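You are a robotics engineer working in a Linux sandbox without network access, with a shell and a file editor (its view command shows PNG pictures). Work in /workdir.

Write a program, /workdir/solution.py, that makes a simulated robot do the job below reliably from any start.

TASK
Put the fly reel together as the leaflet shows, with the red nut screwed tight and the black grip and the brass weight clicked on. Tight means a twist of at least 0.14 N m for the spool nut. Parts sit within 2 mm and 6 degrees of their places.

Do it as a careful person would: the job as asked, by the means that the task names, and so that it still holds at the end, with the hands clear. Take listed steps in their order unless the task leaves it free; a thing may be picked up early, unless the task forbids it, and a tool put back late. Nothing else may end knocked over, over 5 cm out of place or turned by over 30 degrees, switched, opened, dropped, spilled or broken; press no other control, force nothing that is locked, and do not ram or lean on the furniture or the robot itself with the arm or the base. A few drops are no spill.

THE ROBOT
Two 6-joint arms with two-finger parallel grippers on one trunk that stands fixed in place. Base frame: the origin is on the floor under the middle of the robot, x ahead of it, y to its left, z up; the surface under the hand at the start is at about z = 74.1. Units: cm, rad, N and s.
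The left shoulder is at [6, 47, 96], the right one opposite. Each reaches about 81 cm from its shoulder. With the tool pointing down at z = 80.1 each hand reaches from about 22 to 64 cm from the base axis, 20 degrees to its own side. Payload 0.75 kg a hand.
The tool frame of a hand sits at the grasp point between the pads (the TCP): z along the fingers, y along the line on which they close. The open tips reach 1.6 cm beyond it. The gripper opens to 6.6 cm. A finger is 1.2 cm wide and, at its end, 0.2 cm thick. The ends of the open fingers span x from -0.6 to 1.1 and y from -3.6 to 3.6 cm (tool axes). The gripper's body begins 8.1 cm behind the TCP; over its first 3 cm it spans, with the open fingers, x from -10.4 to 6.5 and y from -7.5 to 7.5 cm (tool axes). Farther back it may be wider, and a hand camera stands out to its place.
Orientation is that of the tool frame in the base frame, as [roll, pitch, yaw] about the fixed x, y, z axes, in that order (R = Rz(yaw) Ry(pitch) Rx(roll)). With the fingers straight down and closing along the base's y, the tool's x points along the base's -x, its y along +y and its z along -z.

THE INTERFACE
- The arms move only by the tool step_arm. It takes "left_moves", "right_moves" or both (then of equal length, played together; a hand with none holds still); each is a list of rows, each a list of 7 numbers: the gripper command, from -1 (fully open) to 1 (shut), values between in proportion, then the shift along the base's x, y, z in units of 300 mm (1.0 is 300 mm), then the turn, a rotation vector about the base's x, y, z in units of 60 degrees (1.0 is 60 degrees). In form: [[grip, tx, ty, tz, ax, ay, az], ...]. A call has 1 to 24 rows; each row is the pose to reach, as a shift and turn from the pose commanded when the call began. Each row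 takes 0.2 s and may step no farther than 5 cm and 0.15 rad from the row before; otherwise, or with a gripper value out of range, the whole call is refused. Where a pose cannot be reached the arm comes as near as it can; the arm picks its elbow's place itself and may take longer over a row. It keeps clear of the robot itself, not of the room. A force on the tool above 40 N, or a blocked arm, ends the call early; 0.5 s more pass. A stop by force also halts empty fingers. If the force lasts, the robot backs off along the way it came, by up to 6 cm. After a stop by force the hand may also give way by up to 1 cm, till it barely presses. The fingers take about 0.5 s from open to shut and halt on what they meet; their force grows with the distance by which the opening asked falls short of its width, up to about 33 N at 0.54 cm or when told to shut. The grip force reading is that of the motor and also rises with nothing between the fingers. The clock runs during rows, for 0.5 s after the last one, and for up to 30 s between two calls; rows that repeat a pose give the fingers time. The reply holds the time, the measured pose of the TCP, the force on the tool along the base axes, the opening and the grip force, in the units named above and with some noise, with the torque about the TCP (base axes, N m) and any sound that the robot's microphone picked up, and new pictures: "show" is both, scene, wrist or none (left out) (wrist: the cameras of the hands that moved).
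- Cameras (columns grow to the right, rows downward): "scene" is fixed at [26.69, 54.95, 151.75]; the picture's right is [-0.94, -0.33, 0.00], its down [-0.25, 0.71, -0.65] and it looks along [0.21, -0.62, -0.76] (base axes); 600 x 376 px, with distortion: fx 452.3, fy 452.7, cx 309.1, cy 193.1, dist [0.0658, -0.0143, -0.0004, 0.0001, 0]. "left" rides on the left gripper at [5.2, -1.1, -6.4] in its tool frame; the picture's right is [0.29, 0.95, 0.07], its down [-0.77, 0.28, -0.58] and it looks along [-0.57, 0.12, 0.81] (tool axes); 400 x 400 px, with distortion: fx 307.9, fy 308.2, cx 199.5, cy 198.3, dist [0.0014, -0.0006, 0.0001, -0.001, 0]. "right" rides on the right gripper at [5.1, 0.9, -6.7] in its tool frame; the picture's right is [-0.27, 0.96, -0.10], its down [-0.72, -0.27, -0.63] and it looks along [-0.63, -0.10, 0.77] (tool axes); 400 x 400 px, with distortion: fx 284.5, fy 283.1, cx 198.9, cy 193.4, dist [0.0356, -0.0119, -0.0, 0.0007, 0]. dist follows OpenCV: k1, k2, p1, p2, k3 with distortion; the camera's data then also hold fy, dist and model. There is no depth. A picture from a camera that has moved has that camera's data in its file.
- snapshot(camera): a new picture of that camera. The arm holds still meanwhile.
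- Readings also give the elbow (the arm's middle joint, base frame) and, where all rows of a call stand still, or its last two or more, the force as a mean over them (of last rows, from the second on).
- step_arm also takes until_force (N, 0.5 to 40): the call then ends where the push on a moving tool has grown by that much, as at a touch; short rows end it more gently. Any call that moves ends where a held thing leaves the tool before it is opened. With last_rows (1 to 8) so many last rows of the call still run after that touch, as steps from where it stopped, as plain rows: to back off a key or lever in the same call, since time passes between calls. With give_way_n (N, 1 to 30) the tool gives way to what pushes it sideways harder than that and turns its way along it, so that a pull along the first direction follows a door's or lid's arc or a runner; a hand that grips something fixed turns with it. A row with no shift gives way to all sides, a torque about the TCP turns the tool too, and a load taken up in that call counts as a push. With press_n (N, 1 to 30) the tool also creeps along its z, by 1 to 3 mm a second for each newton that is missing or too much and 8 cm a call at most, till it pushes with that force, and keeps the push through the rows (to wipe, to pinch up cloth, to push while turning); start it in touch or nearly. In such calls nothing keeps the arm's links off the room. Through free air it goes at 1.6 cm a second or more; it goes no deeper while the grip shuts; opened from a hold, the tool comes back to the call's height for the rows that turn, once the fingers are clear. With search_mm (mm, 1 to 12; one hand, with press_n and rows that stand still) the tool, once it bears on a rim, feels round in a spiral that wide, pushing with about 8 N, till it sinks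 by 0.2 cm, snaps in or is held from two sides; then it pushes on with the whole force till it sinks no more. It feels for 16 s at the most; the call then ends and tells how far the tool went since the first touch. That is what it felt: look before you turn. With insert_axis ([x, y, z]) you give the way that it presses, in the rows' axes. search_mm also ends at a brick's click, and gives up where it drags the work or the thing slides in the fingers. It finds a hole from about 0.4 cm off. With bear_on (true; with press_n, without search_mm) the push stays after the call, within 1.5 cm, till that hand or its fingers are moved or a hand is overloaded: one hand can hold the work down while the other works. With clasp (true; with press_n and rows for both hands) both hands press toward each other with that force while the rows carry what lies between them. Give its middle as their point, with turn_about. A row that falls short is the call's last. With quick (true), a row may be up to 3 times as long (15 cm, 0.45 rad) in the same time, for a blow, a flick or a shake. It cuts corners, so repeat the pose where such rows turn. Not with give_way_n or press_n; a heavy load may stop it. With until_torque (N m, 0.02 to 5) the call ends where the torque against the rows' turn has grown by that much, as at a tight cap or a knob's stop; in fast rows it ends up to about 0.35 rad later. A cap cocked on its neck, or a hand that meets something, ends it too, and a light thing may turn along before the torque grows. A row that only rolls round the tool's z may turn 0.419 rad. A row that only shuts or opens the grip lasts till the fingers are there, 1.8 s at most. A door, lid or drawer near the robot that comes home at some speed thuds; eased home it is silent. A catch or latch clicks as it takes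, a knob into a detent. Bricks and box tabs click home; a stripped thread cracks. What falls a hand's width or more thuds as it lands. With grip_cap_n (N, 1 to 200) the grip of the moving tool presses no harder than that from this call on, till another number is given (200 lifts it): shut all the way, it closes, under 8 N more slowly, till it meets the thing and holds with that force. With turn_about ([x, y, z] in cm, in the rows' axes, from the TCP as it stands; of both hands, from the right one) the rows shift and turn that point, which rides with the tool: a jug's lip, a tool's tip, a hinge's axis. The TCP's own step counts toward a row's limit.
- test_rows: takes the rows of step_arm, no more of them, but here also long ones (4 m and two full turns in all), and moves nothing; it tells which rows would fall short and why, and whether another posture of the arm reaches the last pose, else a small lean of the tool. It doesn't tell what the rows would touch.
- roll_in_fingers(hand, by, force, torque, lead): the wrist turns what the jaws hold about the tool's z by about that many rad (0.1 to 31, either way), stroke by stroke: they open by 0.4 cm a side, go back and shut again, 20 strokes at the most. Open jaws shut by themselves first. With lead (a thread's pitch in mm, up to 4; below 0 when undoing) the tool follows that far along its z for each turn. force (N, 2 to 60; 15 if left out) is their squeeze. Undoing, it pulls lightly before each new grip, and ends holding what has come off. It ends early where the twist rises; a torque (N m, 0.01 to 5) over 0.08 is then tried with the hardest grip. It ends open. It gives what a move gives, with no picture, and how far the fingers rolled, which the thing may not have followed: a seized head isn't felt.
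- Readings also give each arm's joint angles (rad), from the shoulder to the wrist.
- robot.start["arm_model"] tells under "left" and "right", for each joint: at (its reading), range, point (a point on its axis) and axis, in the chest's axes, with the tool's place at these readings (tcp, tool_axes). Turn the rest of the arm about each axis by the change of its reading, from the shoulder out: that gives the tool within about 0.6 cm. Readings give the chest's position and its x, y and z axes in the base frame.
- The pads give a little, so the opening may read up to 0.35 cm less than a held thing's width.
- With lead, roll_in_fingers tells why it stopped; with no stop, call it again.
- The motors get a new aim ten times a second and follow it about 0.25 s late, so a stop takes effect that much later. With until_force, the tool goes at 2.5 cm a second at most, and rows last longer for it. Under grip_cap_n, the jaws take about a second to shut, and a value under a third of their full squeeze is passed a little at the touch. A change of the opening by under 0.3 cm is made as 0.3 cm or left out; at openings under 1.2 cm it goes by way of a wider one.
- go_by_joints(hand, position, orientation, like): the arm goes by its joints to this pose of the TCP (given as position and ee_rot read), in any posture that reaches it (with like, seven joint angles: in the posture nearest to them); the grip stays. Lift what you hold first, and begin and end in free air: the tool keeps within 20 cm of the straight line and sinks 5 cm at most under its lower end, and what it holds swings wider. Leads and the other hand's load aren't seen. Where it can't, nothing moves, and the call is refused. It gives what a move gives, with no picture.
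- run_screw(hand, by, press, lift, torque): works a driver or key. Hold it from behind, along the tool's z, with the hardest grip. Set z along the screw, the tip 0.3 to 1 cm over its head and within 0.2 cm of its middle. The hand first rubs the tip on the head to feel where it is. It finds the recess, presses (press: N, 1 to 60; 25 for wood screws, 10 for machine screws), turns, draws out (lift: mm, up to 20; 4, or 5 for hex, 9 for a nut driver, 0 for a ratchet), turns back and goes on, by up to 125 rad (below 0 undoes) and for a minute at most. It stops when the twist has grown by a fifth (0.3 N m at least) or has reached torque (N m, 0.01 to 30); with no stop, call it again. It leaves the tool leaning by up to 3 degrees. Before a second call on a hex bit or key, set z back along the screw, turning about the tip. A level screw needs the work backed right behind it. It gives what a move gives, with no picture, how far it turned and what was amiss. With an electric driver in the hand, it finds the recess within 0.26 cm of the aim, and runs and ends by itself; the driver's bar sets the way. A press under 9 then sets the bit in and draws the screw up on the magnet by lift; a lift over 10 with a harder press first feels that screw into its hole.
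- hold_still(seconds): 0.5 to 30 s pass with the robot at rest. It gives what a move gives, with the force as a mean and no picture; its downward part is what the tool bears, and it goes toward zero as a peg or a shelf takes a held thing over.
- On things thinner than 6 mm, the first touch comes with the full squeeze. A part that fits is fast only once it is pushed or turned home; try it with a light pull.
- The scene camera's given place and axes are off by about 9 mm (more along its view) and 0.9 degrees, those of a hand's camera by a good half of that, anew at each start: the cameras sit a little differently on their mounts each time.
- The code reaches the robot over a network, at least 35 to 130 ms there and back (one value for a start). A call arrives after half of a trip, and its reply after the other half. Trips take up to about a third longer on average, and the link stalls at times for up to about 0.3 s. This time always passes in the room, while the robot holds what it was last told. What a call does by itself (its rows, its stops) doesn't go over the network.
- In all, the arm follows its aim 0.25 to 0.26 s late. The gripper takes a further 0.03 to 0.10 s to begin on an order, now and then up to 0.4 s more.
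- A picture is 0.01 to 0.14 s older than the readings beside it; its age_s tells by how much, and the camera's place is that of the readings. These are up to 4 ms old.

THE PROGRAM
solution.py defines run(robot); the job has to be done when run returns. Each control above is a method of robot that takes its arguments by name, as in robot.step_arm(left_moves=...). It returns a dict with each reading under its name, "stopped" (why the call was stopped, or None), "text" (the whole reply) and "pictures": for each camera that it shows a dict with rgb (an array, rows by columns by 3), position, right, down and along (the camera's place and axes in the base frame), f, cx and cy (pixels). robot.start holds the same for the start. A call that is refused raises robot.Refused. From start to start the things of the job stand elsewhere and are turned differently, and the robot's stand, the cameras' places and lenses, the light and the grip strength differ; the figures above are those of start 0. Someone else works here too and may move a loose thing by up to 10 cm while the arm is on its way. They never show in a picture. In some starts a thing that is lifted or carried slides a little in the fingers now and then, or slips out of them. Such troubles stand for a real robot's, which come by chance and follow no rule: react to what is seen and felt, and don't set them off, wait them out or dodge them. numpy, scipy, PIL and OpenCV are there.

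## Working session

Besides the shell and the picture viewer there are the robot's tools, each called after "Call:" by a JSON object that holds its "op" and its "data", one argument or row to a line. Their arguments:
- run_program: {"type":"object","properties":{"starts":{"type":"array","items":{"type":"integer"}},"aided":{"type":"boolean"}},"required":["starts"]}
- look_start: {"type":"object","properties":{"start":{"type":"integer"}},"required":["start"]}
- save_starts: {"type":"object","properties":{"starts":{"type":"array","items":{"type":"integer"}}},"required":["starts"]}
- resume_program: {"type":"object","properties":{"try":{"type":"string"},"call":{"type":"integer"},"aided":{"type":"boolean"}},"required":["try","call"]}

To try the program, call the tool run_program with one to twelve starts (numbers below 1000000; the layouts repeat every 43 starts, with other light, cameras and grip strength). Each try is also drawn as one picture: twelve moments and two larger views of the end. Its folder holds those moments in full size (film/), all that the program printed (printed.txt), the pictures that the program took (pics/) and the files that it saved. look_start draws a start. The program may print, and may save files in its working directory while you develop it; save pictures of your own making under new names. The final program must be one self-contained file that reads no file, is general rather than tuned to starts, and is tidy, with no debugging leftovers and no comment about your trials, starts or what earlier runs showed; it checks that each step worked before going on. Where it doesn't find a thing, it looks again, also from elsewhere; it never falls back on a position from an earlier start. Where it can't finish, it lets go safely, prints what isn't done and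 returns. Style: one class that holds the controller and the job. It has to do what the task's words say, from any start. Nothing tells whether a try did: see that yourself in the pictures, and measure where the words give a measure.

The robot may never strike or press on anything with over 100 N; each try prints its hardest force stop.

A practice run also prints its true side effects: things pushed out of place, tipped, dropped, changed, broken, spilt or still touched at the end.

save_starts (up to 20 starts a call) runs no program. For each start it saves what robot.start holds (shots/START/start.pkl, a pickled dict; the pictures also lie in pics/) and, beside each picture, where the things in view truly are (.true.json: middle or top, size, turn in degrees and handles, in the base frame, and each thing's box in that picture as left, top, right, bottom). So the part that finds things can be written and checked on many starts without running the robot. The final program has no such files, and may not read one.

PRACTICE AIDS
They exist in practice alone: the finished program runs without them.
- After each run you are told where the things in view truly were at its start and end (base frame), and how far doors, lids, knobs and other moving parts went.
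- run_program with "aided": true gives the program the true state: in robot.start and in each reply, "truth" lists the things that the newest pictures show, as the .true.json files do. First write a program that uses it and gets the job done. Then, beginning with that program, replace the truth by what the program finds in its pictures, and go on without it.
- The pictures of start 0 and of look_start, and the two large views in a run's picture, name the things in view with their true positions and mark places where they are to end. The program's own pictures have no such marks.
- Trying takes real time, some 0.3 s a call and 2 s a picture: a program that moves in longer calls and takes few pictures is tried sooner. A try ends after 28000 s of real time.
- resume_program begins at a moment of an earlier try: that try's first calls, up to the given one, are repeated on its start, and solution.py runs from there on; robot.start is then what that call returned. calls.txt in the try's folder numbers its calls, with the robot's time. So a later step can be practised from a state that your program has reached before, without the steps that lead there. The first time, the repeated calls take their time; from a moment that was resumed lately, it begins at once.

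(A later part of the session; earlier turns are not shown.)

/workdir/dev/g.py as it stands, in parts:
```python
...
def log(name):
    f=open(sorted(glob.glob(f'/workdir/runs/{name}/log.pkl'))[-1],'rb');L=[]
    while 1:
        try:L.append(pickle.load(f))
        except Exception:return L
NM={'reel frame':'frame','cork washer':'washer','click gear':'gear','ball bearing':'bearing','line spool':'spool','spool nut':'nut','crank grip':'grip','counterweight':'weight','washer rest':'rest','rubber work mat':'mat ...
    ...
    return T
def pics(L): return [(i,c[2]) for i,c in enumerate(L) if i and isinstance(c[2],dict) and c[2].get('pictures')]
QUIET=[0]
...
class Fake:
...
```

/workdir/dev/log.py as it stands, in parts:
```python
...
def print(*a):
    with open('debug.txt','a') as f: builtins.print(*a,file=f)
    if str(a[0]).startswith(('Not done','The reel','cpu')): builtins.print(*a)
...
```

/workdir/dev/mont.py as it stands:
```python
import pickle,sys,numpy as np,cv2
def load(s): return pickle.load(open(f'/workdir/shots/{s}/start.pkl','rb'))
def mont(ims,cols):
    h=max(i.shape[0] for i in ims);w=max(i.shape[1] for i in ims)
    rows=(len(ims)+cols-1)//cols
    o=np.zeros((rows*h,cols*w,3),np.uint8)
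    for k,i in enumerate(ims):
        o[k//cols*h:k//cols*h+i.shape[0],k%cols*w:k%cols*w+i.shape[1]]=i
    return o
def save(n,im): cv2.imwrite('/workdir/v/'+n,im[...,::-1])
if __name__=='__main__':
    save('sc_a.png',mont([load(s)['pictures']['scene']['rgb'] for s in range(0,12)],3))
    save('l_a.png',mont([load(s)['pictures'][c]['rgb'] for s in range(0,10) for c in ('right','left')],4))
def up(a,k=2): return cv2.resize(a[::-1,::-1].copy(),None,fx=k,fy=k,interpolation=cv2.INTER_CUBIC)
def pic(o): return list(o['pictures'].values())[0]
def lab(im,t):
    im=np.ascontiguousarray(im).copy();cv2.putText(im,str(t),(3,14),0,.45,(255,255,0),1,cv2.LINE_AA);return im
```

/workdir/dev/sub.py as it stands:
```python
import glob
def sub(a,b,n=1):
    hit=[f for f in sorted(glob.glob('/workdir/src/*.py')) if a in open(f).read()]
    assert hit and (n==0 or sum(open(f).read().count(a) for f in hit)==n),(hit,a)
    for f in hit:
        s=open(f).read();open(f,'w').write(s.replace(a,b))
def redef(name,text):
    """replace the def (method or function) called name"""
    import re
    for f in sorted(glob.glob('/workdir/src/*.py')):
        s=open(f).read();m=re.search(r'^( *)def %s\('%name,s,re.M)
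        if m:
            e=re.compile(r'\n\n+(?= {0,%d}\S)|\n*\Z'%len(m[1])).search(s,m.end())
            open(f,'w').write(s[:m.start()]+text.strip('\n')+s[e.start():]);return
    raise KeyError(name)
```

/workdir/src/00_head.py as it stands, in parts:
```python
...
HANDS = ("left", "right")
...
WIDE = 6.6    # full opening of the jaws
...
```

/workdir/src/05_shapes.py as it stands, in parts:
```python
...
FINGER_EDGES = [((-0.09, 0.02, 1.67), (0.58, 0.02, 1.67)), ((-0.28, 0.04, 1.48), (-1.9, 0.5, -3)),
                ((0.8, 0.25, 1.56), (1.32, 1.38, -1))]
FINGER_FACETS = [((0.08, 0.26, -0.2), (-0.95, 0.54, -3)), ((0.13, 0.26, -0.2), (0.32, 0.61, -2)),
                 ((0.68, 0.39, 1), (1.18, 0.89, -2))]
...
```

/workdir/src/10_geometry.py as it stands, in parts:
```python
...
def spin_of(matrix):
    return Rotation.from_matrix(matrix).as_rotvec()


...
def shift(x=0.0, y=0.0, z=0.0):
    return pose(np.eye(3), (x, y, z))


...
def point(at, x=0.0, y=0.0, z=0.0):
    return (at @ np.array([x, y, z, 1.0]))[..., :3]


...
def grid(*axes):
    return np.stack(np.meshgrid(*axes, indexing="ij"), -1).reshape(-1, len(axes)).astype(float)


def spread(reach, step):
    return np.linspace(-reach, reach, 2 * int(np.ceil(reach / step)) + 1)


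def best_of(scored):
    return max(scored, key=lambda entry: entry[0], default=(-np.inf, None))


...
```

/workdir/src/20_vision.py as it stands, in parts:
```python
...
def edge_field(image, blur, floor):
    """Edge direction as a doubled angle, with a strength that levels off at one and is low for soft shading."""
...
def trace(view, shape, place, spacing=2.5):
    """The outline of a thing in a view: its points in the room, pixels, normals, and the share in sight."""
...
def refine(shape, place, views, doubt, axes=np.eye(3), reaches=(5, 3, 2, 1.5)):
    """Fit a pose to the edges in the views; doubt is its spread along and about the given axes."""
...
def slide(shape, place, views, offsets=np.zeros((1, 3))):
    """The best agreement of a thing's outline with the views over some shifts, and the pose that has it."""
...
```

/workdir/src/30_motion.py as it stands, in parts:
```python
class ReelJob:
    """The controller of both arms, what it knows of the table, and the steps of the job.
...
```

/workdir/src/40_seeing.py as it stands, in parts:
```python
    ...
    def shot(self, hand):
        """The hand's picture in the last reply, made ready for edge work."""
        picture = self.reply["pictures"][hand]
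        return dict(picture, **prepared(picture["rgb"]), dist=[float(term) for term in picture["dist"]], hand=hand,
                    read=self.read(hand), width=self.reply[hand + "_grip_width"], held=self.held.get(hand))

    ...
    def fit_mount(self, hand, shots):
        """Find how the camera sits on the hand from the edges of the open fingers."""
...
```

View /workdir/v/s.png

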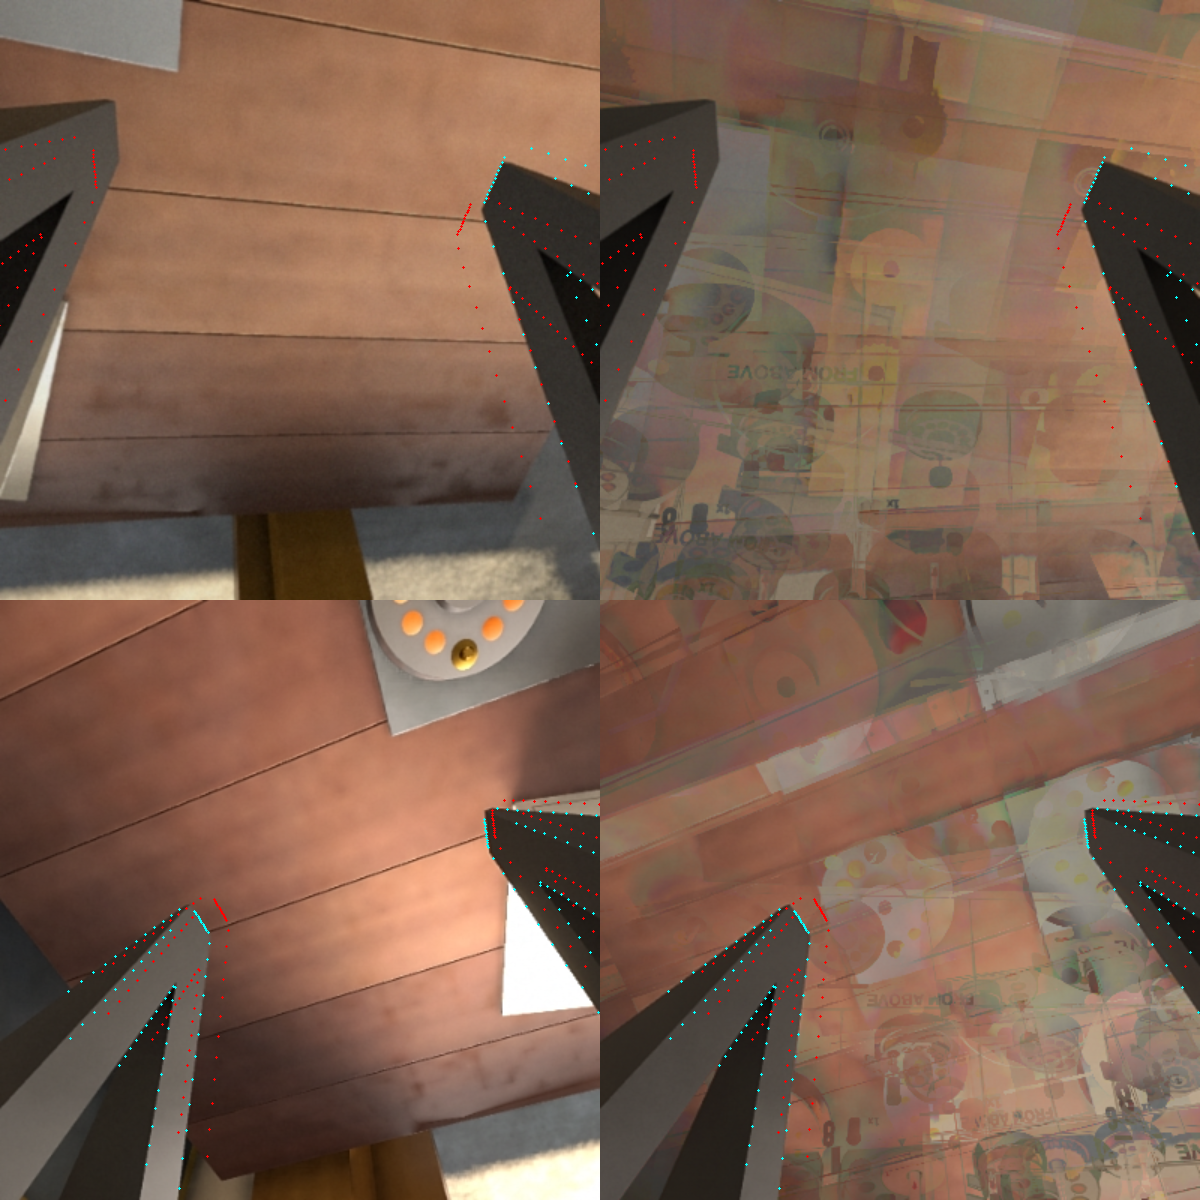

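```bash
cd /workdir/dev; cat > m0.py <<'EOF'
from g import *
D={}
for d in sorted(glob.glob('/workdir/runs/0[23]*/log.pkl')):
    R=d.split('/')[-2];s=int(R.split('start')[1])
    if R<'024':continue
    f=open(d,'rb');L=[]
    try:
        for i in range(26):L.append(pickle.load(f))
    except Exception:continue
    if 'scan' not in L[5][3]:continue
    D[s]=[c for i,c in enumerate(L) if i==0 or 'scan' in c[3]]
pickle.dump(D,open('/workdir/dev/scans.pkl','wb'));print(sorted(D))
EOF
python m0.py; cat > m1.py <<'EOF'
from g import *
D=pickle.load(open('scans.pkl','rb'))
def both(edges):return dict(lines=[np.add(edge, (0, WIDE / 2, 0)) * (1, side, 1) for edge in edges for side in (-1, 1)])
for s in sorted(D)[int(sys.argv[1])::2]:
    L=D[s];j=ReelJob(Fake(L));out=[]
    for h in HANDS:
        shots=[]
        for i,o in pics(L):
            if h in o['pictures']:j.reply=o;shots.append(j.shot(h))
        fingers,faceted=both(FINGER_EDGES),both(FINGER_EDGES+FINGER_FACETS)
        clear = np.pad(np.ones(np.subtract(shots[0]["field"].shape, 6), bool), 3)
        views = [dict(shot, camera=j.mount[h], clear=clear, around=()) for shot in shots]
        steady = dict(views[0], field=clear * np.mean([edge_field(shot["image"], 2, 2.2) for shot in shots], axis=0))
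        axes = j.mount[h][:3, :3]
        aside = grid(spread(1.1, 0.06), spread(1.1, 0.06), [0]) @ axes.T
        F=[(*slide(faceted, shift(*d * axes[:, 2]), [steady], aside),trace(steady,faceted,shift(*d * axes[:, 2]))[3]) for d in spread(3, 0.1)]
        b=max(F,key=lambda f:f[0]);o=max([f for f in F if norm(point(f[1]-b[1]))>.8],key=lambda f:f[0])
        T=refine(fingers,b[1],views,[1]*3+[.002]*3);T2=refine(fingers,b[1],views,[1]*3+[.02]*3)
        out.append('%s %.2f/%.2f 2nd %s %.2f/%.2f fine %.2f rot %s'%(point(b[1])@axes,b[0],b[2],point(o[1])@axes,o[0],o[2],slide(fingers,T,views)[0],np.degrees(spin_of(T2[:3,:3])@axes).round(1)))
    print(s,' | '.join(out))
EOF
(python m1.py 0 > /tmp/a & python m1.py 1 > /tmp/b; wait; sort -n /tmp/a /tmp/b)
```

```text
[0, 1, 2, 3, 4, 5, 6, 7, 8, 9, 10, 11, 12, 13, 14, 15, 16, 17, 18, 19, 20, 21, 22, 23, 24, 25, 26, 27, 28, 29, 30, 31, 32, 33, 34, 35, 36, 37, 38, 39]
0 [ 0.23 -0.46  0.5 ] 0.75/1.00 2nd [-0.06 -0.29 -0.3 ] 0.52/0.89 fine 0.88 rot [-0.3 -0.5  0.6] | [0.12 0.12 0.  ] 0.77/1.00 2nd [ 0.41  0.23 -0.9 ] 0.54/0.89 fine 0.92 rot [ 0.4  0.1 -0.3]
1 [ 0.   -0.23  0.  ] 0.76/1.00 2nd [ 0.06  0.29 -1.9 ] 0.56/0.69 fine 0.91 rot [ 0.5 -0.1 -0.2] | [-0.17 -0.23 -0.5 ] 0.69/0.87 2nd [ 0.06 -0.29 -1.3 ] 0.49/0.71 fine 0.90 rot [ 0.1  0.6 -0.1]
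2 [-0.98  0.12  0.3 ] 0.76/0.91 2nd [-0.81  0.    1.1 ] 0.49/0.95 fine 0.86 rot [ 0.3 -0.7  0.2] | [-0.41 -0.06 -0.1 ] 0.66/0.85 2nd [-0.12  0.   -0.9 ] 0.51/0.65 fine 0.90 rot [0.5 0.7 0.5]
3 [-0.35  0.17  0.5 ] 0.85/1.00 2nd [-0.52  0.23 -0.3 ] 0.60/0.97 fine 0.92 rot [ 0.7 -0.4 -0. ] | [-0.23 -0.81  0.2 ] 0.70/0.96 2nd [-0.29  0.   -1.8 ] 0.50/0.55 fine 0.87 rot [ 1.2  0.3 -0. ]
4 [ 0.    0.12 -0.8 ] 0.71/0.81 2nd [ 0.23  0.35 -1.9 ] 0.53/0.54 fine 0.87 rot [ 0.6 -1.4  0.5] | [ 0.17 -0.06 -0.1 ] 0.78/0.98 2nd [-0.12  0.06 -1.  ] 0.47/0.91 fine 0.90 rot [ 0.1 -0.2 -0.4]
5 [-0.   -0.12  1.2 ] 0.72/1.00 2nd [-0.06  0.06  0.4 ] 0.53/0.97 fine 0.85 rot [ 0.4 -0.2 -0.1] | [-0.17 -0.81 -0.6 ] 0.67/0.88 2nd [-0.23 -0.   -2.6 ] 0.49/0.30 fine 0.91 rot [ 0.   0.  -0.1]
6 [0.12 0.29 0.8 ] 0.81/1.00 2nd [0.17 0.06 1.6 ] 0.60/1.00 fine 0.90 rot [ 0.3 -0.  -0.1] | [0.06 0.35 0.3 ] 0.75/1.00 2nd [-0.06  0.23  1.1 ] 0.55/1.00 fine 0.90 rot [ 0.1  0.1 -0.3]
7 [ 0.12 -0.35  0.6 ] 0.77/1.00 2nd [ 0.41  0.29 -1.6 ] 0.58/0.68 fine 0.89 rot [ 0.4 -0.6  0.1] | [-0.35  0.17  0.1 ] 0.68/0.95 2nd [-0.06  0.17 -0.7 ] 0.44/0.80 fine 0.90 rot [ 0.3  0.2 -0.5]
8 [-0.29  0.35 -0.  ] 0.69/0.83 2nd [-0.52  0.29 -1.  ] 0.57/0.65 fine 0.86 rot [ 0.6 -1.1  0.1] | [-0.17  0.23  0.7 ] 0.64/1.00 2nd [ 0.06  0.23 -0.1 ] 0.48/1.00 fine 0.83 rot [ 0.7  0.3 -0.4]
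9 [-0.06 -0.41  0.2 ] 0.72/0.92 2nd [-0.06  0.52 -1.8 ] 0.50/0.41 fine 0.89 rot [ 0.6 -0.1 -0.1] | [-0.35  0.06 -1.2 ] 0.65/0.57 2nd [-0.06  0.06 -2.  ] 0.54/0.42 fine 0.93 rot [ 0.3 -0.  -0.6]
10 [0.23 0.06 0.4 ] 0.81/0.74 2nd [ 0.06  0.06 -0.4 ] 0.68/0.61 fine 0.93 rot [ 0.4 -0.5  0.3] | [-0.06 -0.    0.1 ] 0.76/0.81 2nd [ 0.17  0.12 -0.9 ] 0.62/0.67 fine 0.90 rot [ 0.6 -0.1  0.5]
11 [ 0.23 -0.06  0.1 ] 0.71/0.97 2nd [ 0.46  0.64 -1.8 ] 0.51/0.62 fine 0.88 rot [ 0.2 -0.4 -0. ] | [-0.23 -0.23  0.3 ] 0.68/1.00 2nd [-0.   -0.23 -0.5 ] 0.45/0.94 fine 0.89 rot [0.3 0.2 0.3]
12 [-0.06  0.06  0.  ] 0.73/0.93 2nd [-0.06  0.75 -1.8 ] 0.51/0.50 fine 0.88 rot [ 1.2 -0.8 -0.1] | [-0.35 -0.    0.  ] 0.74/0.79 2nd [ 0.52  0.17 -3.  ] 0.55/0.20 fine 0.89 rot [ 0.2 -0.2 -0.1]
13 [-0.58  0.12  0.8 ] 0.71/0.98 2nd [-0.69  0.29  0.  ] 0.51/0.88 fine 0.92 rot [ 0.1 -0.1  0.5] | [-0.23 -0.41  0.2 ] 0.73/0.83 2nd [ 0.06 -0.23 -0.9 ] 0.56/0.65 fine 0.93 rot [ 0.5  0.7 -0.3]
14 [ 0.   -0.12 -0.4 ] 0.78/0.89 2nd [ 0.06  0.93 -2.6 ] 0.54/0.33 fine 0.90 rot [ 0.3 -0.7  0.7] | [-0.41  0.23 -0.  ] 0.65/0.94 2nd [-0.64  0.52 -1.1 ] 0.46/0.76 fine 0.87 rot [ 0.2  0.1 -0.1]
15 [-0.35  0.41  0.6 ] 0.73/0.98 2nd [-0.06  0.64 -0.4 ] 0.44/0.92 fine 0.88 rot [0.3 0.1 0.2] | [ 0.12 -0.17 -0.6 ] 0.66/0.79 2nd [-0.    0.52 -2.9 ] 0.53/0.30 fine 0.92 rot [ 0.7 -0.2 -0.6]
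16 [ 0.52 -0.06  0.1 ] 0.72/1.00 2nd [ 0.75 -0.23  0.9 ] 0.50/1.00 fine 0.91 rot [0.7 0.2 0. ] | [-0.   -0.12  0.7 ] 0.74/0.94 2nd [ 1.04  0.06 -3.  ] 0.57/0.18 fine 0.90 rot [0.3 0.2 0.1]
17 [-0.06 -0.12  1.1 ] 0.81/0.99 2nd [ 0.12 -0.29  1.9 ] 0.51/1.00 fine 0.92 rot [ 0.7 -0.2  0.1] | [ 0.12 -0.06  0.1 ] 0.70/0.95 2nd [-0.17  0.17 -1.  ] 0.50/0.73 fine 0.90 rot [ 0.   0.3 -0.1]
18 [-0.12 -0.35  0.3 ] 0.74/0.89 2nd [-0.29 -0.23 -0.5 ] 0.55/0.76 fine 0.94 rot [ 0.3 -0.5  0.3] | [-0.17  0.17 -0.1 ] 0.70/0.88 2nd [-0.41  0.41 -1.4 ] 0.52/0.64 fine 0.93 rot [ 0.4 -0.1 -0.3]
19 [ 1.04 -0.06 -0.4 ] 0.60/0.96 2nd [ 0.87  0.58 -1.  ] 0.44/0.92 fine 0.92 rot [ 0.1 -0.6 -0.4] | [0.06 0.17 0.4 ] 0.70/0.91 2nd [ 1.1   0.29 -3.  ] 0.54/0.18 fine 0.93 rot [ 0.6 -0.1  0.3]
20 [0.06 0.23 0.1 ] 0.79/0.93 2nd [-0.12  0.29 -0.7 ] 0.52/0.80 fine 0.89 rot [-0.2 -0.4 -0.2] | [-0.17  0.06 -0.6 ] 0.68/0.67 2nd [-0.81  0.46 -3.  ] 0.56/0.14 fine 0.89 rot [-0.1  0.5 -0.4]
21 [-0.   -0.23  0.7 ] 0.74/1.00 2nd [-0.17 -0.06 -0.1 ] 0.49/0.98 fine 0.89 rot [ 0.2 -0.2 -0. ] | [-0.35 -0.12  0.4 ] 0.70/0.99 2nd [-0.    0.75 -2.5 ] 0.46/0.33 fine 0.93 rot [-0.1  0.5  0.2]
22 [ 0.06  0.06 -0.3 ] 0.73/0.68 2nd [-0.12  0.23 -1.1 ] 0.61/0.59 fine 0.93 rot [-0.4 -0.2  0.2] | [ 0.23 -0.46 -0.3 ] 0.67/0.76 2nd [ 0.06  0.17 -2.2 ] 0.56/0.43 fine 0.92 rot [ 0.  -0.   0.5]
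23 [-0.41 -0.41 -1.2 ] 0.65/0.78 2nd [-0.64 -0.29 -2.  ] 0.58/0.62 fine 0.88 rot [ 0.5 -0.9 -0.1] | [ 0.12 -0.98  0.8 ] 0.71/0.99 2nd [-0.12 -0.75 -0.3 ] 0.51/0.93 fine 0.86 rot [ 0.5  0.2 -0.3]
24 [ 0.29  0.23 -0.  ] 0.71/0.95 2nd [ 0.06  0.69 -0.8 ] 0.46/0.86 fine 0.89 rot [0.2 0.2 0.6] | [ 0.17 -0.52 -0.  ] 0.55/0.83 2nd [-0.06  0.12 -1.9 ] 0.42/0.51 fine 0.85 rot [0.  0.1 0.7]
25 [0.12 0.41 0.6 ] 0.74/0.93 2nd [ 0.35  0.58 -0.5 ] 0.50/0.80 fine 0.89 rot [ 1.  -0.2  0.2] | [-0.12  0.46 -0.3 ] 0.68/0.84 2nd [ 0.75  0.23 -3.  ] 0.46/0.18 fine 0.90 rot [-0.   0.5  0.1]
26 [0.   0.52 0.7 ] 0.72/1.00 2nd [-0.23  0.58 -0.1 ] 0.51/0.93 fine 0.88 rot [ 0.1 -0.2  0.2] | [-0.35  0.17  0.6 ] 0.75/0.63 2nd [-0.12  0.23 -0.3 ] 0.62/0.56 fine 0.92 rot [-0.1 -0.3 -0.2]
27 [0.35 0.12 0.3 ] 0.73/1.00 2nd [ 0.06  0.23 -0.6 ] 0.53/0.89 fine 0.89 rot [ 0.2 -0.   0.2] | [ 0.12 -0.12 -0.4 ] 0.68/0.79 2nd [ 0.35 -0.12 -1.3 ] 0.51/0.59 fine 0.88 rot [0.4 0.5 0.3]
28 [ 0.12  0.06 -0.9 ] 0.81/0.58 2nd [ 0.17  0.64 -3.  ] 0.52/0.16 fine 0.92 rot [-0.1 -0.7  0.2] | [-0.06 -0.23 -0.3 ] 0.74/0.69 2nd [ 0.12 -0.06 -1.1 ] 0.59/0.59 fine 0.93 rot [ 0.4 -0.  -0.2]
29 [ 0.06  0.06 -0.6 ] 0.79/0.85 2nd [-0.17  0.17 -1.4 ] 0.55/0.70 fine 0.87 rot [ 0.7 -0.5  0.4] | [ 0.23 -0.35  0.4 ] 0.71/1.00 2nd [ 0.17  0.41 -1.7 ] 0.45/0.72 fine 0.88 rot [ 0.8  0.1 -0.3]
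30 [ 0.06 -0.06 -1.1 ] 0.68/0.63 2nd [-0.58 -0.12 -3.  ] 0.57/0.20 fine 0.92 rot [ 0.6 -0.5 -0.1] | [-0.46  0.06  0.2 ] 0.71/0.88 2nd [-0.17  0.06 -0.7 ] 0.52/0.75 fine 0.93 rot [ 0.5 -0.1  0.2]
31 [ 0.06 -0.   -0.1 ] 0.78/1.00 2nd [-0.23  0.12 -0.9 ] 0.53/0.96 fine 0.88 rot [ 0.2 -0.3  0. ] | [ 0.41 -0.41  0.6 ] 0.76/0.99 2nd [ 0.58 -0.29 -0.2 ] 0.58/0.90 fine 0.88 rot [ 0.6 -0.3  0.2]
32 [ 0.23 -0.29 -0.4 ] 0.75/0.96 2nd [ 0.52  0.   -1.4 ] 0.50/0.80 fine 0.88 rot [ 0.4 -0.5  0.4] | [-0.58  0.    1.8 ] 0.72/1.00 2nd [-0.75  0.23  0.6 ] 0.50/0.93 fine 0.92 rot [ 1.   0.1 -0. ]
33 [ 0.06 -0.12 -0.8 ] 0.77/0.95 2nd [ 0.06  0.58 -2.9 ] 0.59/0.41 fine 0.91 rot [ 0.1 -0.6 -0.5] | [ 0.29 -0.    0.3 ] 0.76/0.98 2nd [-0.    0.29 -0.7 ] 0.50/0.81 fine 0.90 rot [-0.1  0.6  0.2]
34 [-0.06 -0.06  0.  ] 0.72/0.97 2nd [ 0.12  0.81 -1.9 ] 0.52/0.63 fine 0.87 rot [ 0.5 -0.6 -0.1] | [-0.64 -0.17 -0.2 ] 0.53/0.88 2nd [-0.81  0.29 -1.5 ] 0.41/0.58 fine 0.92 rot [0.8 0.4 0.7]
35 [-0.12 -0.12 -1.6 ] 0.69/0.64 2nd [-0.41  0.06 -2.4 ] 0.52/0.46 fine 0.93 rot [ 0.4 -0.5  0. ] | [-0.29 -0.75 -0.3 ] 0.66/0.84 2nd [-0.64 -0.41 -1.6 ] 0.47/0.49 fine 0.94 rot [ 0.7 -0.2 -0.1]
36 [ 0.69 -0.06 -0.8 ] 0.66/0.94 2nd [ 0.29 -0.06 -1.8 ] 0.50/0.75 fine 0.86 rot [ 0.5 -0.2  0.2] | [ 0.17 -0.52 -0.9 ] 0.72/0.96 2nd [ 0.06  0.17 -2.8 ] 0.56/0.49 fine 0.87 rot [0.7 0.4 0.1]
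37 [ 0.06 -0.23  0.7 ] 0.73/0.99 2nd [-0.17 -0.   -0.1 ] 0.51/0.93 fine 0.92 rot [ 0.6 -0.3  0.5] | [-0.64  0.    0.3 ] 0.75/0.96 2nd [-0.35  0.12 -0.7 ] 0.58/0.80 fine 0.93 rot [0.1 0.1 0.4]
38 [ 0.35 -0.58 -1.  ] 0.64/0.69 2nd [ 0.12 -0.41 -1.8 ] 0.55/0.46 fine 0.90 rot [0.6 0.  0.6] | [0.06 0.12 0.1 ] 0.75/0.80 2nd [ 0.29  0.17 -0.7 ] 0.59/0.64 fine 0.90 rot [-0.   0.3  0. ]
39 [-0.35 -0.17 -2.6 ] 0.71/0.15 2nd [ 0.46 -0.58 -0.1 ] 0.69/0.72 fine 0.79 rot [0.  0.1 0.2] | [-0.35  0.23 -0.5 ] 0.79/0.76 2nd [-0.12  0.23 -1.3 ] 0.65/0.65 fine 0.92 rot [0.1 0.2 0.2]
```

```bash
cd /workdir/dev; cat > e.py <<'EOF'
from sub import *
sub('''        aside = grid(spread(1.1, 0.06), spread(1.1, 0.06), [0]) @ axes.T
        tool = best_of(slide(faceted, shift(*depth * axes[:, 2]), [steady], aside) for depth in spread(3, 0.1))[1]
''','''        aside = grid(spread(1.5, 0.06), spread(1.5, 0.06), [0]) @ axes.T
        fits = [slide(faceted, shift(*depth * axes[:, 2]), [steady], aside) for depth in spread(3, 0.1)]
        tool = best_of((score * trace(steady, faceted, tool)[3] ** 0.3, tool) for score, tool in fits)[1]
''')
EOF
python e.py; cat > m2.py <<'EOF'
from g import *
D=pickle.load(open('scans.pkl','rb'));rng=np.random.default_rng(int(sys.argv[1]))
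for s in sorted(D)[int(sys.argv[1])::2]:
    L=D[s];j=ReelJob(Fake(L));out=[]
    for h in HANDS:
        shots=[]
        for i,o in pics(L):
            if h in o['pictures']:j.reply=o;shots.append(j.shot(h))
        M0=j.mount[h];j.fit_mount(h,shots);M=j.mount[h];e=[]
        for k in range(3):
            j.mount[h]=M@shift(*rng.uniform(-1,1,3)*(1.3,1.3,2.3));j.fit_mount(h,shots);e.append(norm(point(j.mount[h]-M)))
        out.append('%s %.2f'%(point(inv(M0)@M),max(e)))
    print(s,*out)
EOF
(python m2.py 0 > /tmp/a & python m2.py 1 > /tmp/b; wait; sort -n /tmp/a /tmp/b)
```

```text
0 [-0.26  0.46 -0.5 ] 0.03 [-0.13 -0.16  0.08] 0.02
1 [ 0.    0.23 -0.04] 0.02 [0.22 0.24 0.52] 0.03
2 [ 0.96 -0.1  -0.34] 0.04 [ 0.4  -0.01  0.22] 0.04
3 [ 0.31 -0.22 -0.47] 0.03 [ 0.27  0.78 -0.21] 0.05
4 [-0.03 -0.15  0.87] 0.06 [-0.19  0.08  0.08] 0.01
5 [-0.02  0.09 -1.16] 0.01 [0.16 0.75 0.65] 0.00
6 [-0.08 -0.28 -0.85] 0.01 [-0.08 -0.33 -0.37] 0.01
7 [-0.17  0.31 -0.56] 0.03 [ 0.35 -0.18 -0.15] 0.02
8 [ 0.29 -0.31 -0.09] 0.03 [ 0.2  -0.26 -0.66] 0.03
9 [ 0.07  0.37 -0.27] 0.03 [ 0.39 -0.08  1.22] 0.01
10 [-0.27 -0.09 -0.39] 0.02 [ 0.02 -0.03 -0.15] 0.02
11 [-0.27  0.06 -0.12] 0.02 [ 0.23  0.18 -0.27] 0.01
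12 [ 0.07 -0.11 -0.  ] 0.06 [ 0.33 -0.   -0.04] 0.01
13 [ 0.55 -0.14 -0.81] 0.01 [ 0.29  0.35 -0.16] 0.04
14 [-0.07  0.1   0.38] 0.04 [ 0.4  -0.26  0.01] 0.01
15 [ 0.34 -0.42 -0.61] 0.01 [-0.1   0.12  0.57] 0.03
16 [-0.49  0.03 -0.17] 0.03 [ 0.02  0.09 -0.67] 0.02
17 [ 0.08  0.11 -1.11] 0.03 [-0.12  0.03 -0.06] 0.02
18 [ 0.12  0.3  -0.3 ] 0.03 [ 0.16 -0.22  0.15] 0.02
19 [-1.05  0.06  0.44] 0.02 [-0.12 -0.19 -0.4 ] 0.03
20 [-0.05 -0.23 -0.14] 0.02 [ 0.22 -0.04  0.59] 0.03
21 [-0.02  0.25 -0.71] 0.01 [ 0.36  0.14 -0.41] 0.02
22 [-0.06 -0.11  0.37] 0.02 [-0.24  0.45  0.29] 0.00
23 [0.42 0.37 1.22] 0.03 [-0.1   0.96 -0.8 ] 0.02
24 [-0.28 -0.23 -0.01] 0.01 [-0.2   0.53  0.02] 0.00
25 [-0.1  -0.45 -0.6 ] 0.04 [ 0.13 -0.48  0.37] 0.02
26 [ 0.02 -0.54 -0.63] 0.01 [ 0.35 -0.17 -0.66] 0.01
27 [-0.32 -0.16 -0.27] 0.01 [-0.13  0.06  0.47] 0.02
28 [-0.18 -0.01  0.85] 0.03 [0.05 0.17 0.33] 0.01
29 [-0.06 -0.1   0.64] 0.03 [-0.25  0.29 -0.35] 0.04
30 [-0.09  0.01  1.12] 0.02 [ 0.47 -0.07 -0.2 ] 0.02
31 [-0.05 -0.06  0.1 ] 0.01 [-0.4   0.34 -0.56] 0.02
32 [-0.28  0.31  0.32] 0.03 [ 0.55 -0.06 -1.75] 0.04
33 [-0.05  0.07  0.86] 0.02 [-0.27 -0.03 -0.28] 0.02
34 [ 0.07  0.03 -0.  ] 0.03 [0.65 0.16 0.16] 0.04
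35 [0.06 0.15 1.54] 0.02 [0.29 0.71 0.26] 0.03
36 [-0.68 -0.01  0.84] 0.02 [-0.16  0.46  0.9 ] 0.04
37 [-0.07  0.16 -0.62] 0.03 [ 0.64 -0.07 -0.25] 0.01
38 [-0.37  0.52  1.04] 0.03 [-0.06 -0.15 -0.09] 0.01
39 [-0.44  0.5   0.11] 0.03 [ 0.36 -0.27  0.46] 0.01
```

```bash
cd /workdir && awk '/===== grip/,0' runs/030_start25/debug.txt | cut -c1-200 | head -50
```

```text
506 ===== grip t 1031.90 cpu 114.55
509 locate grip 0.25 | TRUE grip [ 9.04 39.49 74.66] tilt 88/85
529 leaflet 73 82
529 mat 0.45
529 rest 0.57
529 weight [[0.69, 0.68, 31.8, 8.1, 74.65, 1.0], [0.66, 0.67, 31.79, 8.09, 74.73, 1.0]]
529 | TRUE weight [-0.5   0.3  -0.05] tilt 0/0
529 grip [[0.3, 0.31, 46.56, 6.03, 75.44, 0.07], [0.24, 0.18, 67.3, -22.1, 75.19, 0.07], [0.23, 0.16, 62.63, -1.46, 76.38, 0.07]]
529 | TRUE grip [23.46 21.23 74.84] tilt 86/85
532 locate grip 0.32 | TRUE grip [22.93 21.88 74.81] tilt 85/85
552 leaflet 71 80
552 mat 0.46
552 rest 0.58
552 weight [[0.69, 0.66, 31.8, 8.12, 74.66, 1.0], [0.65, 0.66, 31.78, 8.1, 74.76, 1.0]]
552 | TRUE weight [-0.5   0.32 -0.04] tilt 0/0
552 grip [[0.22, 0.2, 62.68, -1.77, 76.4, 0.07], [0.23, 0.17, 64.43, -2.02, 75.12, 0.07], [0.2, 0.18, 64.76, -4.17, 75.05, 0.07]]
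552 | TRUE grip [39.58 13.43 75.8 ] tilt 86/85
556 locate grip 0.07 | TRUE grip [39.96 12.72 76.58] tilt 86/85
Setback: the grip is nowhere to be seen.
560 track spool 0.82 [0.88 0.89] [0.04 0.04 0.03] | TRUE spool [-0.47  0.38 -0.01] tilt 0/0 dyaw 1
564 track spool 0.87 [0.82 0.74 0.84] [-0.04 -0.04  0.04] | TRUE spool [-0.51  0.34  0.03] tilt 0/0 dyaw 1
564 gauge grip 0.04 [-0.07  0.09 -0.18] [1.63 0.04] [ 0.22  0.34 -0.09] | TRUE grip [17.53 20.74 78.42] tilt 2/85
584 leaflet 99 114
584 mat 0.46
584 rest 0.57
584 weight [[0.67, 0.67, 31.8, 8.1, 74.75, 1.0], [0.63, 0.68, 31.8, 8.1, 74.76, 1.0]]
584 | TRUE weight [-0.5   0.3   0.05] tilt 0/0
584 grip [[0.25, 0.17, 64.89, -2.21, 74.6, 0.07], [0.24, 0.15, 67.08, -22.19, 75.99, 0.07], [0.2, 0.12, 65.05, -7.5, 75.09, 0.07]]
584 | TRUE grip [41.79 12.99 74.  ] tilt 86/85
589 locate grip 0.02 | TRUE grip [43.25 12.41 73.17] tilt 86/85
609 leaflet 116 136
609 mat 0.46
609 rest 0.57
609 weight [[0.71, 0.68, 31.81, 8.12, 74.59, 1.0], [0.63, 0.68, 31.81, 8.11, 74.65, 1.0]]
609 | TRUE weight [-0.49  0.32 -0.11] tilt 0/0
609 grip [[0.28, 0.19, 68.18, -22.71, 74.55, 0.07], [0.28, 0.16, 67.19, -22.33, 75.67, 0.07], [0.22, 0.17, 44.81, 27.6, 74.43, 0.08]]
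609 | TRUE grip [45.08 -7.51 73.95] tilt 86/85
613 locate grip -0.07 | TRUE grip [45.63 -8.69 74.74] tilt 0/85
633 leaflet 143 161
633 mat 0.45
633 rest 0.57
633 weight [[0.69, 0.66, 31.8, 8.1, 74.68, 1.0], [0.65, 0.66, 31.79, 8.09, 74.72, 1.0]]
633 | TRUE weight [-0.5   0.3  -0.02] tilt 0/0
633 grip [[0.29, 0.19, 32.34, 22.37, 74.23, 0.06], [0.19, 0.21, 66.12, -15.77, 75.55, 0.07], [0.21, 0.18, 66.52, -15.96, 75.06, 0.07]]
633 | TRUE grip [ 9.24 37.57 73.63] tilt 86/85
638 locate grip 0.12 | TRUE grip [ 8.9  38.75 74.81] tilt 86/85
Setback: the grip is nowhere to be seen.
642 track spool 0.84 [0.93 0.84] [ 0.    0.   -0.03] | TRUE spool [-0.51  0.34 -0.  ] tilt 0/0 dyaw 1
645 track spool 0.86 [0.75 0.5  0.73] [ 0.   -0.01 -0.02] | TRUE spool [-0.51  0.33 -0.02] tilt 0/0 dyaw 0
645 gauge grip 0.08 [-0.01  0.02 -0.13] [ 1.6  -2.68] [0.38 0.02 0.01] | TRUE grip [17.46 20.63 78.42] tilt 3/85
```

```bash
cd /workdir/dev; cat > w3.py <<'EOF'
from g import *
R=sys.argv[1];L=log(R);last={}
for i,c in enumerate(L):
    o=c[2]
    for t in (o.get('truth') if isinstance(o,dict) else None) or []:
        n=NM[t['name']]
        if n in sys.argv[2:] and (n not in last or norm(np.subtract(t['centre'],last[n]))>.15):last[n]=t['centre'];print(i,n,t['centre'],t['yaw'],t['tilt'],o['time_s'],c[3][-6:-2],list(o.get('pictures',[])))
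EOF
python w3.py 030_start25 grip frame; cd ..; grep -n heard runs/030_start25/debug.txt; awk '/survey/,/===== gear/' runs/030_start25/debug.txt | grep -v lower| cut -c1-180 | head -24; grep -A1 ' grip \[\[' runs/030_start25/debug.txt | head -2
```

```text
0 frame [46.1, 4.9, 77.0] -89.0 0 0.0 [] ['scene', 'right', 'left']
0 grip [32.5, 1.8, 74.9] -85.0 86 0.0 [] ['scene', 'right', 'left']
55 grip [27.3, 0.1, 74.6] -134.0 85 178.3 ['place_frame', 'move', 'pick', 'grasp'] []
56 frame [46.0, 4.9, 80.7] -89.0 0 179.9 ['place_frame', 'move', 'pick', 'line'] []
56 grip [23.2, -15.2, 0.6] -168.0 85 179.9 ['place_frame', 'move', 'pick', 'line'] []
57 frame [42.5, 8.6, 80.9] -89.0 0 181.1 ['place_frame', 'move', 'set_down', 'travel'] ['left']
58 frame [42.6, 8.8, 77.7] -89.0 0 182.9 ['place_frame', 'move', 'set_down', 'line'] []
59 frame [42.6, 8.8, 77.4] -89.0 0 183.8 ['move', 'set_down', 'lower', 'line'] []
60 frame [42.8, 8.6, 77.5] -88.0 1 184.8 ['move', 'set_down', 'lower', 'line'] []
61 frame [42.6, 8.8, 77.0] -89.0 0 185.9 ['move', 'set_down', 'lower', 'line'] []
87 frame [42.6, 8.6, 77.0] -88.0 0 237.8 ['fit', 'put_on', 'thread', 'circle'] []
124 frame [42.8, 8.6, 77.0] -88.0 0 290.0 ['put_on', 'thread', 'lower', 'line'] []
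301 frame [42.9, 8.4, 77.0] -88.0 0 665.0 ['put_on', 'thread', 'lower', 'line'] []
353 frame [42.7, 8.4, 77.0] -87.0 0 761.7 ['put_on', 'start_nut', 'stroke', 'twist'] []
363 frame [42.7, 8.4, 77.5] -87.0 0 778.2 ['put_on', 'start_nut', 'caught', 'line'] ['left']
364 frame [42.7, 8.5, 77.0] -87.0 0 779.5 ['put_on', 'start_nut', 'caught', 'line'] []
418 frame [42.5, 8.6, 77.0] -88.0 0 878.2 ['fit', 'tighten', 'stroke', 'twist'] []
498 frame [42.3, 8.6, 77.0] -99.0 0 1017.6 ['fit', 'tighten', 'stroke', 'twist'] []
47:   # 56 ['heard: thud']
49 survey 9.63 19 | TRUE frame [-0.52  0.33 -0.07] tilt 0/0 dyaw 1
49 ===== washer t 144.80 cpu 38.77
49 station 7.05 2.58
49 move frame 3.22 left [44.72  5.62 79.19] [ 0.03 -0.11 -0.99] [41.17  9.48 79.31] [ 0.03 -0.11 -0.99]
50 track frame 0.81 [0.73] [-0.01 -0.02  0.03] | TRUE frame [-0.53  0.32 -0.04] tilt 0/0 dyaw 1
51 track frame 0.82 [0.73 0.67] [ 0.01 -0.02 -0.  ] | TRUE frame [-0.52  0.3  -0.04] tilt 0/0 dyaw 1
52 track frame 0.83 [0.67 0.62] [ 0.02 -0.01 -0.02] | TRUE frame [-0.51  0.28 -0.07] tilt 0/0 dyaw 1
54 pick [0.03 0.09 0.02]
55 grasp frame 0.71 32.90
   # 56 ['heard: thud']
57 inspect frame [0.84 0.74 0.74 0.78] [-0.01  0.01  0.02] [-0.13 -0.18 -0.01] | TRUE frame [-0.45  0.31  0.  ] tilt 0/0 dyaw 1
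68 track frame 0.81 [0.95 0.89] [-0.01  0.02 -0.02] | TRUE frame [-0.57  0.29 -0.08] tilt 0/0 dyaw 0
70 locate washer 0.71 | TRUE washer [-0.62  0.3  -0.11] tilt 0/0
70 plan washer 3.72 left [49.01 23.33 76.94] [-0. -0. -1.] [41.11  8.9  76.37] [-0. -0. -1.]
72 track washer 0.71 [1.] [-0.01  0.02  0.  ] | TRUE washer [-0.63  0.31 -0.11] tilt 0/0
73 track washer 0.73 [1. 1.] [ 0.02 -0.01 -0.  ] | TRUE washer [-0.61  0.31 -0.11] tilt 0/0
74 track washer 0.71 [1. 1.] [ 0.01 -0.02  0.  ] | TRUE washer [-0.61  0.28 -0.11] tilt 0/0
75 pick [ 0.02 -0.04 -0.06]
76 grasp washer 4.37 33.20
78 inspect washer [ 0.3   0.67 -0.15  0.64] [-0.31  0.01 -0.08] [-0.38  0.16  0.  ] | TRUE washer [-0.46  0.35  0.04] tilt 0/0
78 track frame 0.76 [0.43] [0.02 0.   0.02] | TRUE frame [-0.55  0.3  -0.07] tilt 0/0 dyaw 1
79 inspect washer [0.81 0.71 0.3  0.68] [-0.    0.    0.01] [-0. -0.  0.] | TRUE washer [-0.5   0.32 -0.05] tilt 0/0
79 track frame 0.79 [0.4] [ 0.   -0.02 -0.01] | TRUE frame [-0.55  0.28 -0.08] tilt 0/0 dyaw 1
107 track frame 0.84 [0.85 0.94 0.93] [ 0.06 -0.15  0.  ] | TRUE frame [-0.49  0.33 -0.08] tilt 0/0 dyaw 0
49 grip [[0.84, 0.59, 32.01, 2.1, 74.85, 0.06], [0.82, 0.35, 31.35, 2.0, 75.3, 0.06]]
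49 | TRUE grip [-0.49  0.3  -0.05] tilt 86/86
```

```bash
cd /workdir/dev; cat > w5.py <<'EOF'
from g import *
R='030_start25';L=log(R)
for i,c in enumerate(L[:58]):
    o=c[2]
    for t in (o.get('truth') if isinstance(o,dict) else None) or []:
        if NM[t['name']]=='grip':print(i,t['centre'],t['yaw'],t['tilt'],o['time_s'],o['left_position'],o['right_position'],c[3][-4:-2])
P=[(i,o) for i,o in pics(L) if 49<=i<=57 or i in (6,7)]
save('s.png',mont([lab(pic(o)['rgb'],i) for i,o in P]+[cv2.resize(L[0][2]['pictures']['scene']['rgb'],(400,250))],4))
EOF
python w5.py; ls ../runs/030_start25/film | head -3
```

```text
0 [32.5, 1.8, 74.9] -85.0 86 0.0 [32.18, 14.85, 103.35] [33.68, -10.93, 99.44] []
1 [32.5, 1.8, 74.9] -85.0 86 0.8 [32.19, 14.84, 103.35] [33.68, -10.92, 99.44] ['run']
2 [32.5, 1.8, 74.9] -85.0 86 1.5 [32.19, 14.84, 103.35] [33.68, -10.93, 99.44] ['run']
3 [32.5, 1.8, 74.9] -85.0 86 4.1 [32.19, 14.84, 103.35] [38.1, -39.83, 101.97] ['travel', 'travel']
4 [32.5, 1.8, 74.9] -85.0 86 6.5 [25.95, 34.02, 96.84] [38.05, -39.93, 101.96] ['look_from', 'travel']
5 [32.5, 1.8, 74.9] -85.0 86 8.1 [37.34, 34.24, 96.75] [38.05, -39.94, 101.97] ['look_from', 'travel']
6 [32.5, 1.8, 74.9] -85.0 86 9.7 [48.98, 34.27, 96.12] [38.05, -39.94, 101.97] ['look_from', 'travel']
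7 [32.5, 1.8, 74.9] -85.0 86 11.8 [49.04, 19.2, 96.15] [38.05, -39.94, 101.97] ['look_from', 'travel']
8 [32.5, 1.8, 74.9] -85.0 86 13.8 [42.78, 4.4, 93.63] [38.05, -39.94, 101.97] ['look_from', 'travel']
9 [32.5, 1.8, 74.9] -85.0 86 15.6 [37.46, 3.81, 96.81] [38.05, -39.94, 101.97] ['look_from', 'travel']
10 [32.5, 1.8, 74.9] -85.0 86 17.2 [25.87, 4.14, 96.82] [38.05, -39.94, 101.97] ['look_from', 'travel']
11 [32.5, 1.8, 74.9] -85.0 86 19.2 [25.97, 19.15, 96.74] [38.05, -39.94, 101.97] ['look_from', 'travel']
12 [32.5, 1.8, 74.9] -85.0 86 20.9 [37.35, 19.29, 96.68] [38.05, -39.95, 101.97] ['look_from', 'travel']
13 [32.5, 1.8, 74.9] -85.0 86 23.1 [38.02, 39.88, 102.1] [38.05, -39.94, 101.96] ['travel', 'travel']
14 [32.5, 1.8, 74.9] -85.0 86 24.9 [38.04, 39.99, 102.08] [29.36, -31.3, 96.11] ['look_from', 'travel']
15 [32.5, 1.8, 74.9] -85.0 86 26.5 [38.04, 40.0, 102.08] [40.72, -31.44, 96.8] ['look_from', 'travel']
16 [32.5, 1.8, 74.9] -85.0 86 28.2 [38.04, 40.01, 102.08] [52.51, -31.4, 96.7] ['look_from', 'travel']
17 [32.5, 1.8, 74.9] -85.0 86 30.2 [38.04, 40.01, 102.08] [49.31, -16.45, 96.29] ['look_from', 'travel']
18 [32.5, 1.8, 74.9] -85.0 86 32.1 [38.04, 40.01, 102.08] [45.37, -3.51, 95.46] ['look_from', 'travel']
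19 [32.5, 1.8, 74.9] -85.0 86 33.7 [38.04, 40.01, 102.08] [34.22, -1.29, 96.5] ['look_from', 'travel']
20 [32.5, 1.8, 74.9] -85.0 86 35.5 [38.04, 40.01, 102.08] [29.23, -1.33, 96.2] ['look_from', 'travel']
21 [32.5, 1.8, 74.9] -85.0 86 37.6 [38.04, 40.01, 102.08] [29.39, -16.39, 96.44] ['look_from', 'travel']
22 [32.5, 1.8, 74.9] -85.0 86 39.2 [38.04, 40.01, 102.08] [40.8, -16.6, 96.9] ['look_from', 'travel']
23 [32.5, 1.8, 74.9] -85.0 86 45.8 [38.04, 40.02, 102.08] [42.02, 2.68, 88.52] ['look_from', 'travel']
24 [32.5, 1.8, 74.9] -85.0 86 51.2 [38.04, 40.01, 102.08] [43.07, 1.21, 87.69] ['look_from', 'travel']
25 [32.5, 1.8, 74.9] -85.0 86 53.4 [38.04, 40.01, 102.08] [43.3, -1.04, 87.63] ['look_from', 'travel']
26 [32.5, 1.8, 74.9] -85.0 86 59.2 [38.03, 40.02, 102.08] [40.83, -2.83, 85.81] ['look_from', 'travel']
27 [32.5, 1.8, 74.9] -85.0 86 61.4 [38.03, 40.02, 102.08] [40.07, -3.5, 85.08] ['look_from', 'travel']
28 [32.5, 1.8, 74.9] -85.0 86 67.0 [38.03, 40.02, 102.08] [38.89, 1.37, 87.09] ['look_from', 'travel']
29 [32.5, 1.8, 74.9] -85.0 86 68.2 [38.03, 40.02, 102.08] [39.18, 2.12, 87.87] ['look_from', 'travel']
30 [32.5, 1.8, 74.9] -85.0 86 73.8 [38.03, 40.02, 102.07] [36.07, 2.49, 85.76] ['look_from', 'travel']
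31 [32.5, 1.8, 74.9] -85.0 86 76.0 [38.03, 40.02, 102.07] [34.9, 2.55, 85.16] ['look_from', 'travel']
32 [32.5, 1.8, 74.9] -85.0 86 81.5 [38.03, 40.02, 102.07] [45.88, 2.82, 88.44] ['look_from', 'travel']
33 [32.5, 1.8, 74.9] -85.0 86 82.5 [38.03, 40.02, 102.07] [46.13, 2.8, 88.64] ['look_from', 'travel']
34 [32.5, 1.8, 74.9] -85.0 86 87.6 [38.03, 40.02, 102.07] [36.55, 7.31, 87.04] ['look_from', 'travel']
35 [32.5, 1.8, 74.9] -85.0 86 93.2 [38.03, 40.02, 102.07] [41.15, 4.89, 89.28] ['look_from', 'travel']
36 [32.5, 1.8, 74.9] -85.0 86 95.5 [38.03, 40.02, 102.07] [42.96, 3.94, 89.87] ['look_from', 'travel']
37 [32.5, 1.8, 74.9] -85.0 86 101.2 [38.03, 40.02, 102.07] [45.42, -31.23, 101.81] ['travel', 'travel']
38 [32.5, 1.8, 74.9] -85.0 86 103.2 [38.03, 40.02, 102.07] [38.51, -40.2, 102.17] ['travel', 'travel']
39 [32.5, 1.8, 74.9] -85.0 86 106.4 [42.44, 10.11, 86.58] [38.43, -40.27, 102.11] ['look_from', 'travel']
40 [32.5, 1.8, 74.9] -85.0 86 110.7 [35.52, 10.55, 82.7] [38.43, -40.26, 102.1] ['look_from', 'travel']
41 [32.5, 1.8, 74.9] -85.0 86 114.1 [37.36, -1.26, 83.72] [38.43, -40.27, 102.1] ['look_from', 'travel']
42 [32.5, 1.8, 74.9] -85.0 86 119.6 [41.0, 0.72, 86.08] [38.43, -40.27, 102.1] ['look_from', 'travel']
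43 [32.5, 1.8, 74.9] -85.0 86 121.8 [42.17, 1.44, 86.89] [38.43, -40.27, 102.1] ['look_from', 'travel']
44 [32.5, 1.8, 74.9] -85.0 86 125.8 [41.35, 6.41, 87.72] [38.43, -40.27, 102.1] ['look_from', 'travel']
45 [32.5, 1.8, 74.9] -85.0 86 131.4 [42.36, 14.96, 83.17] [38.43, -40.27, 102.1] ['look_from', 'travel']
46 [32.5, 1.8, 74.9] -85.0 86 132.7 [43.03, 15.81, 83.2] [38.43, -40.27, 102.1] ['look_from', 'travel']
47 [32.5, 1.8, 74.9] -85.0 86 138.4 [43.08, 10.85, 86.18] [38.43, -40.27, 102.1] ['look_from', 'travel']
48 [32.5, 1.8, 74.9] -85.0 86 141.2 [43.02, 8.38, 87.91] [38.43, -40.27, 102.1] ['look_from', 'travel']
49 [32.5, 1.8, 74.9] -85.0 86 144.8 [46.97, 8.64, 87.27] [38.43, -40.27, 102.1] ['look_from', 'travel']
50 [32.5, 1.8, 74.9] -85.0 86 171.5 [45.0, 5.57, 85.44] [38.42, -40.28, 102.1] ['pick', 'travel']
51 [32.5, 1.8, 74.9] -85.0 86 173.6 [45.05, 5.28, 82.03] [38.42, -40.28, 102.1] ['pick', 'line']
52 [32.5, 1.8, 74.9] -85.0 86 175.4 [45.16, 4.99, 79.45] [38.42, -40.28, 102.1] ['pick', 'line']
53 [32.5, 1.8, 74.9] -85.0 86 176.4 [45.16, 4.87, 79.49] [38.42, -40.28, 102.1] ['pick', 'line']
54 [32.5, 1.8, 74.9] -85.0 86 177.2 [45.15, 5.04, 79.35] [38.42, -40.28, 102.1] ['pick', 'line']
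55 [27.3, 0.1, 74.6] -134.0 85 178.3 [45.14, 5.05, 79.35] [38.42, -40.28, 102.1] ['pick', 'grasp']
56 [23.2, -15.2, 0.6] -168.0 85 179.9 [45.01, 5.02, 83.12] [38.42, -40.28, 102.1] ['pick', 'line']
57 [23.1, -15.2, 0.6] -172.0 85 181.1 [41.56, 8.75, 83.34] [38.42, -40.27, 102.1] ['set_down', 'travel']
00_0s.png
01_46s.png
02_101s.png
```

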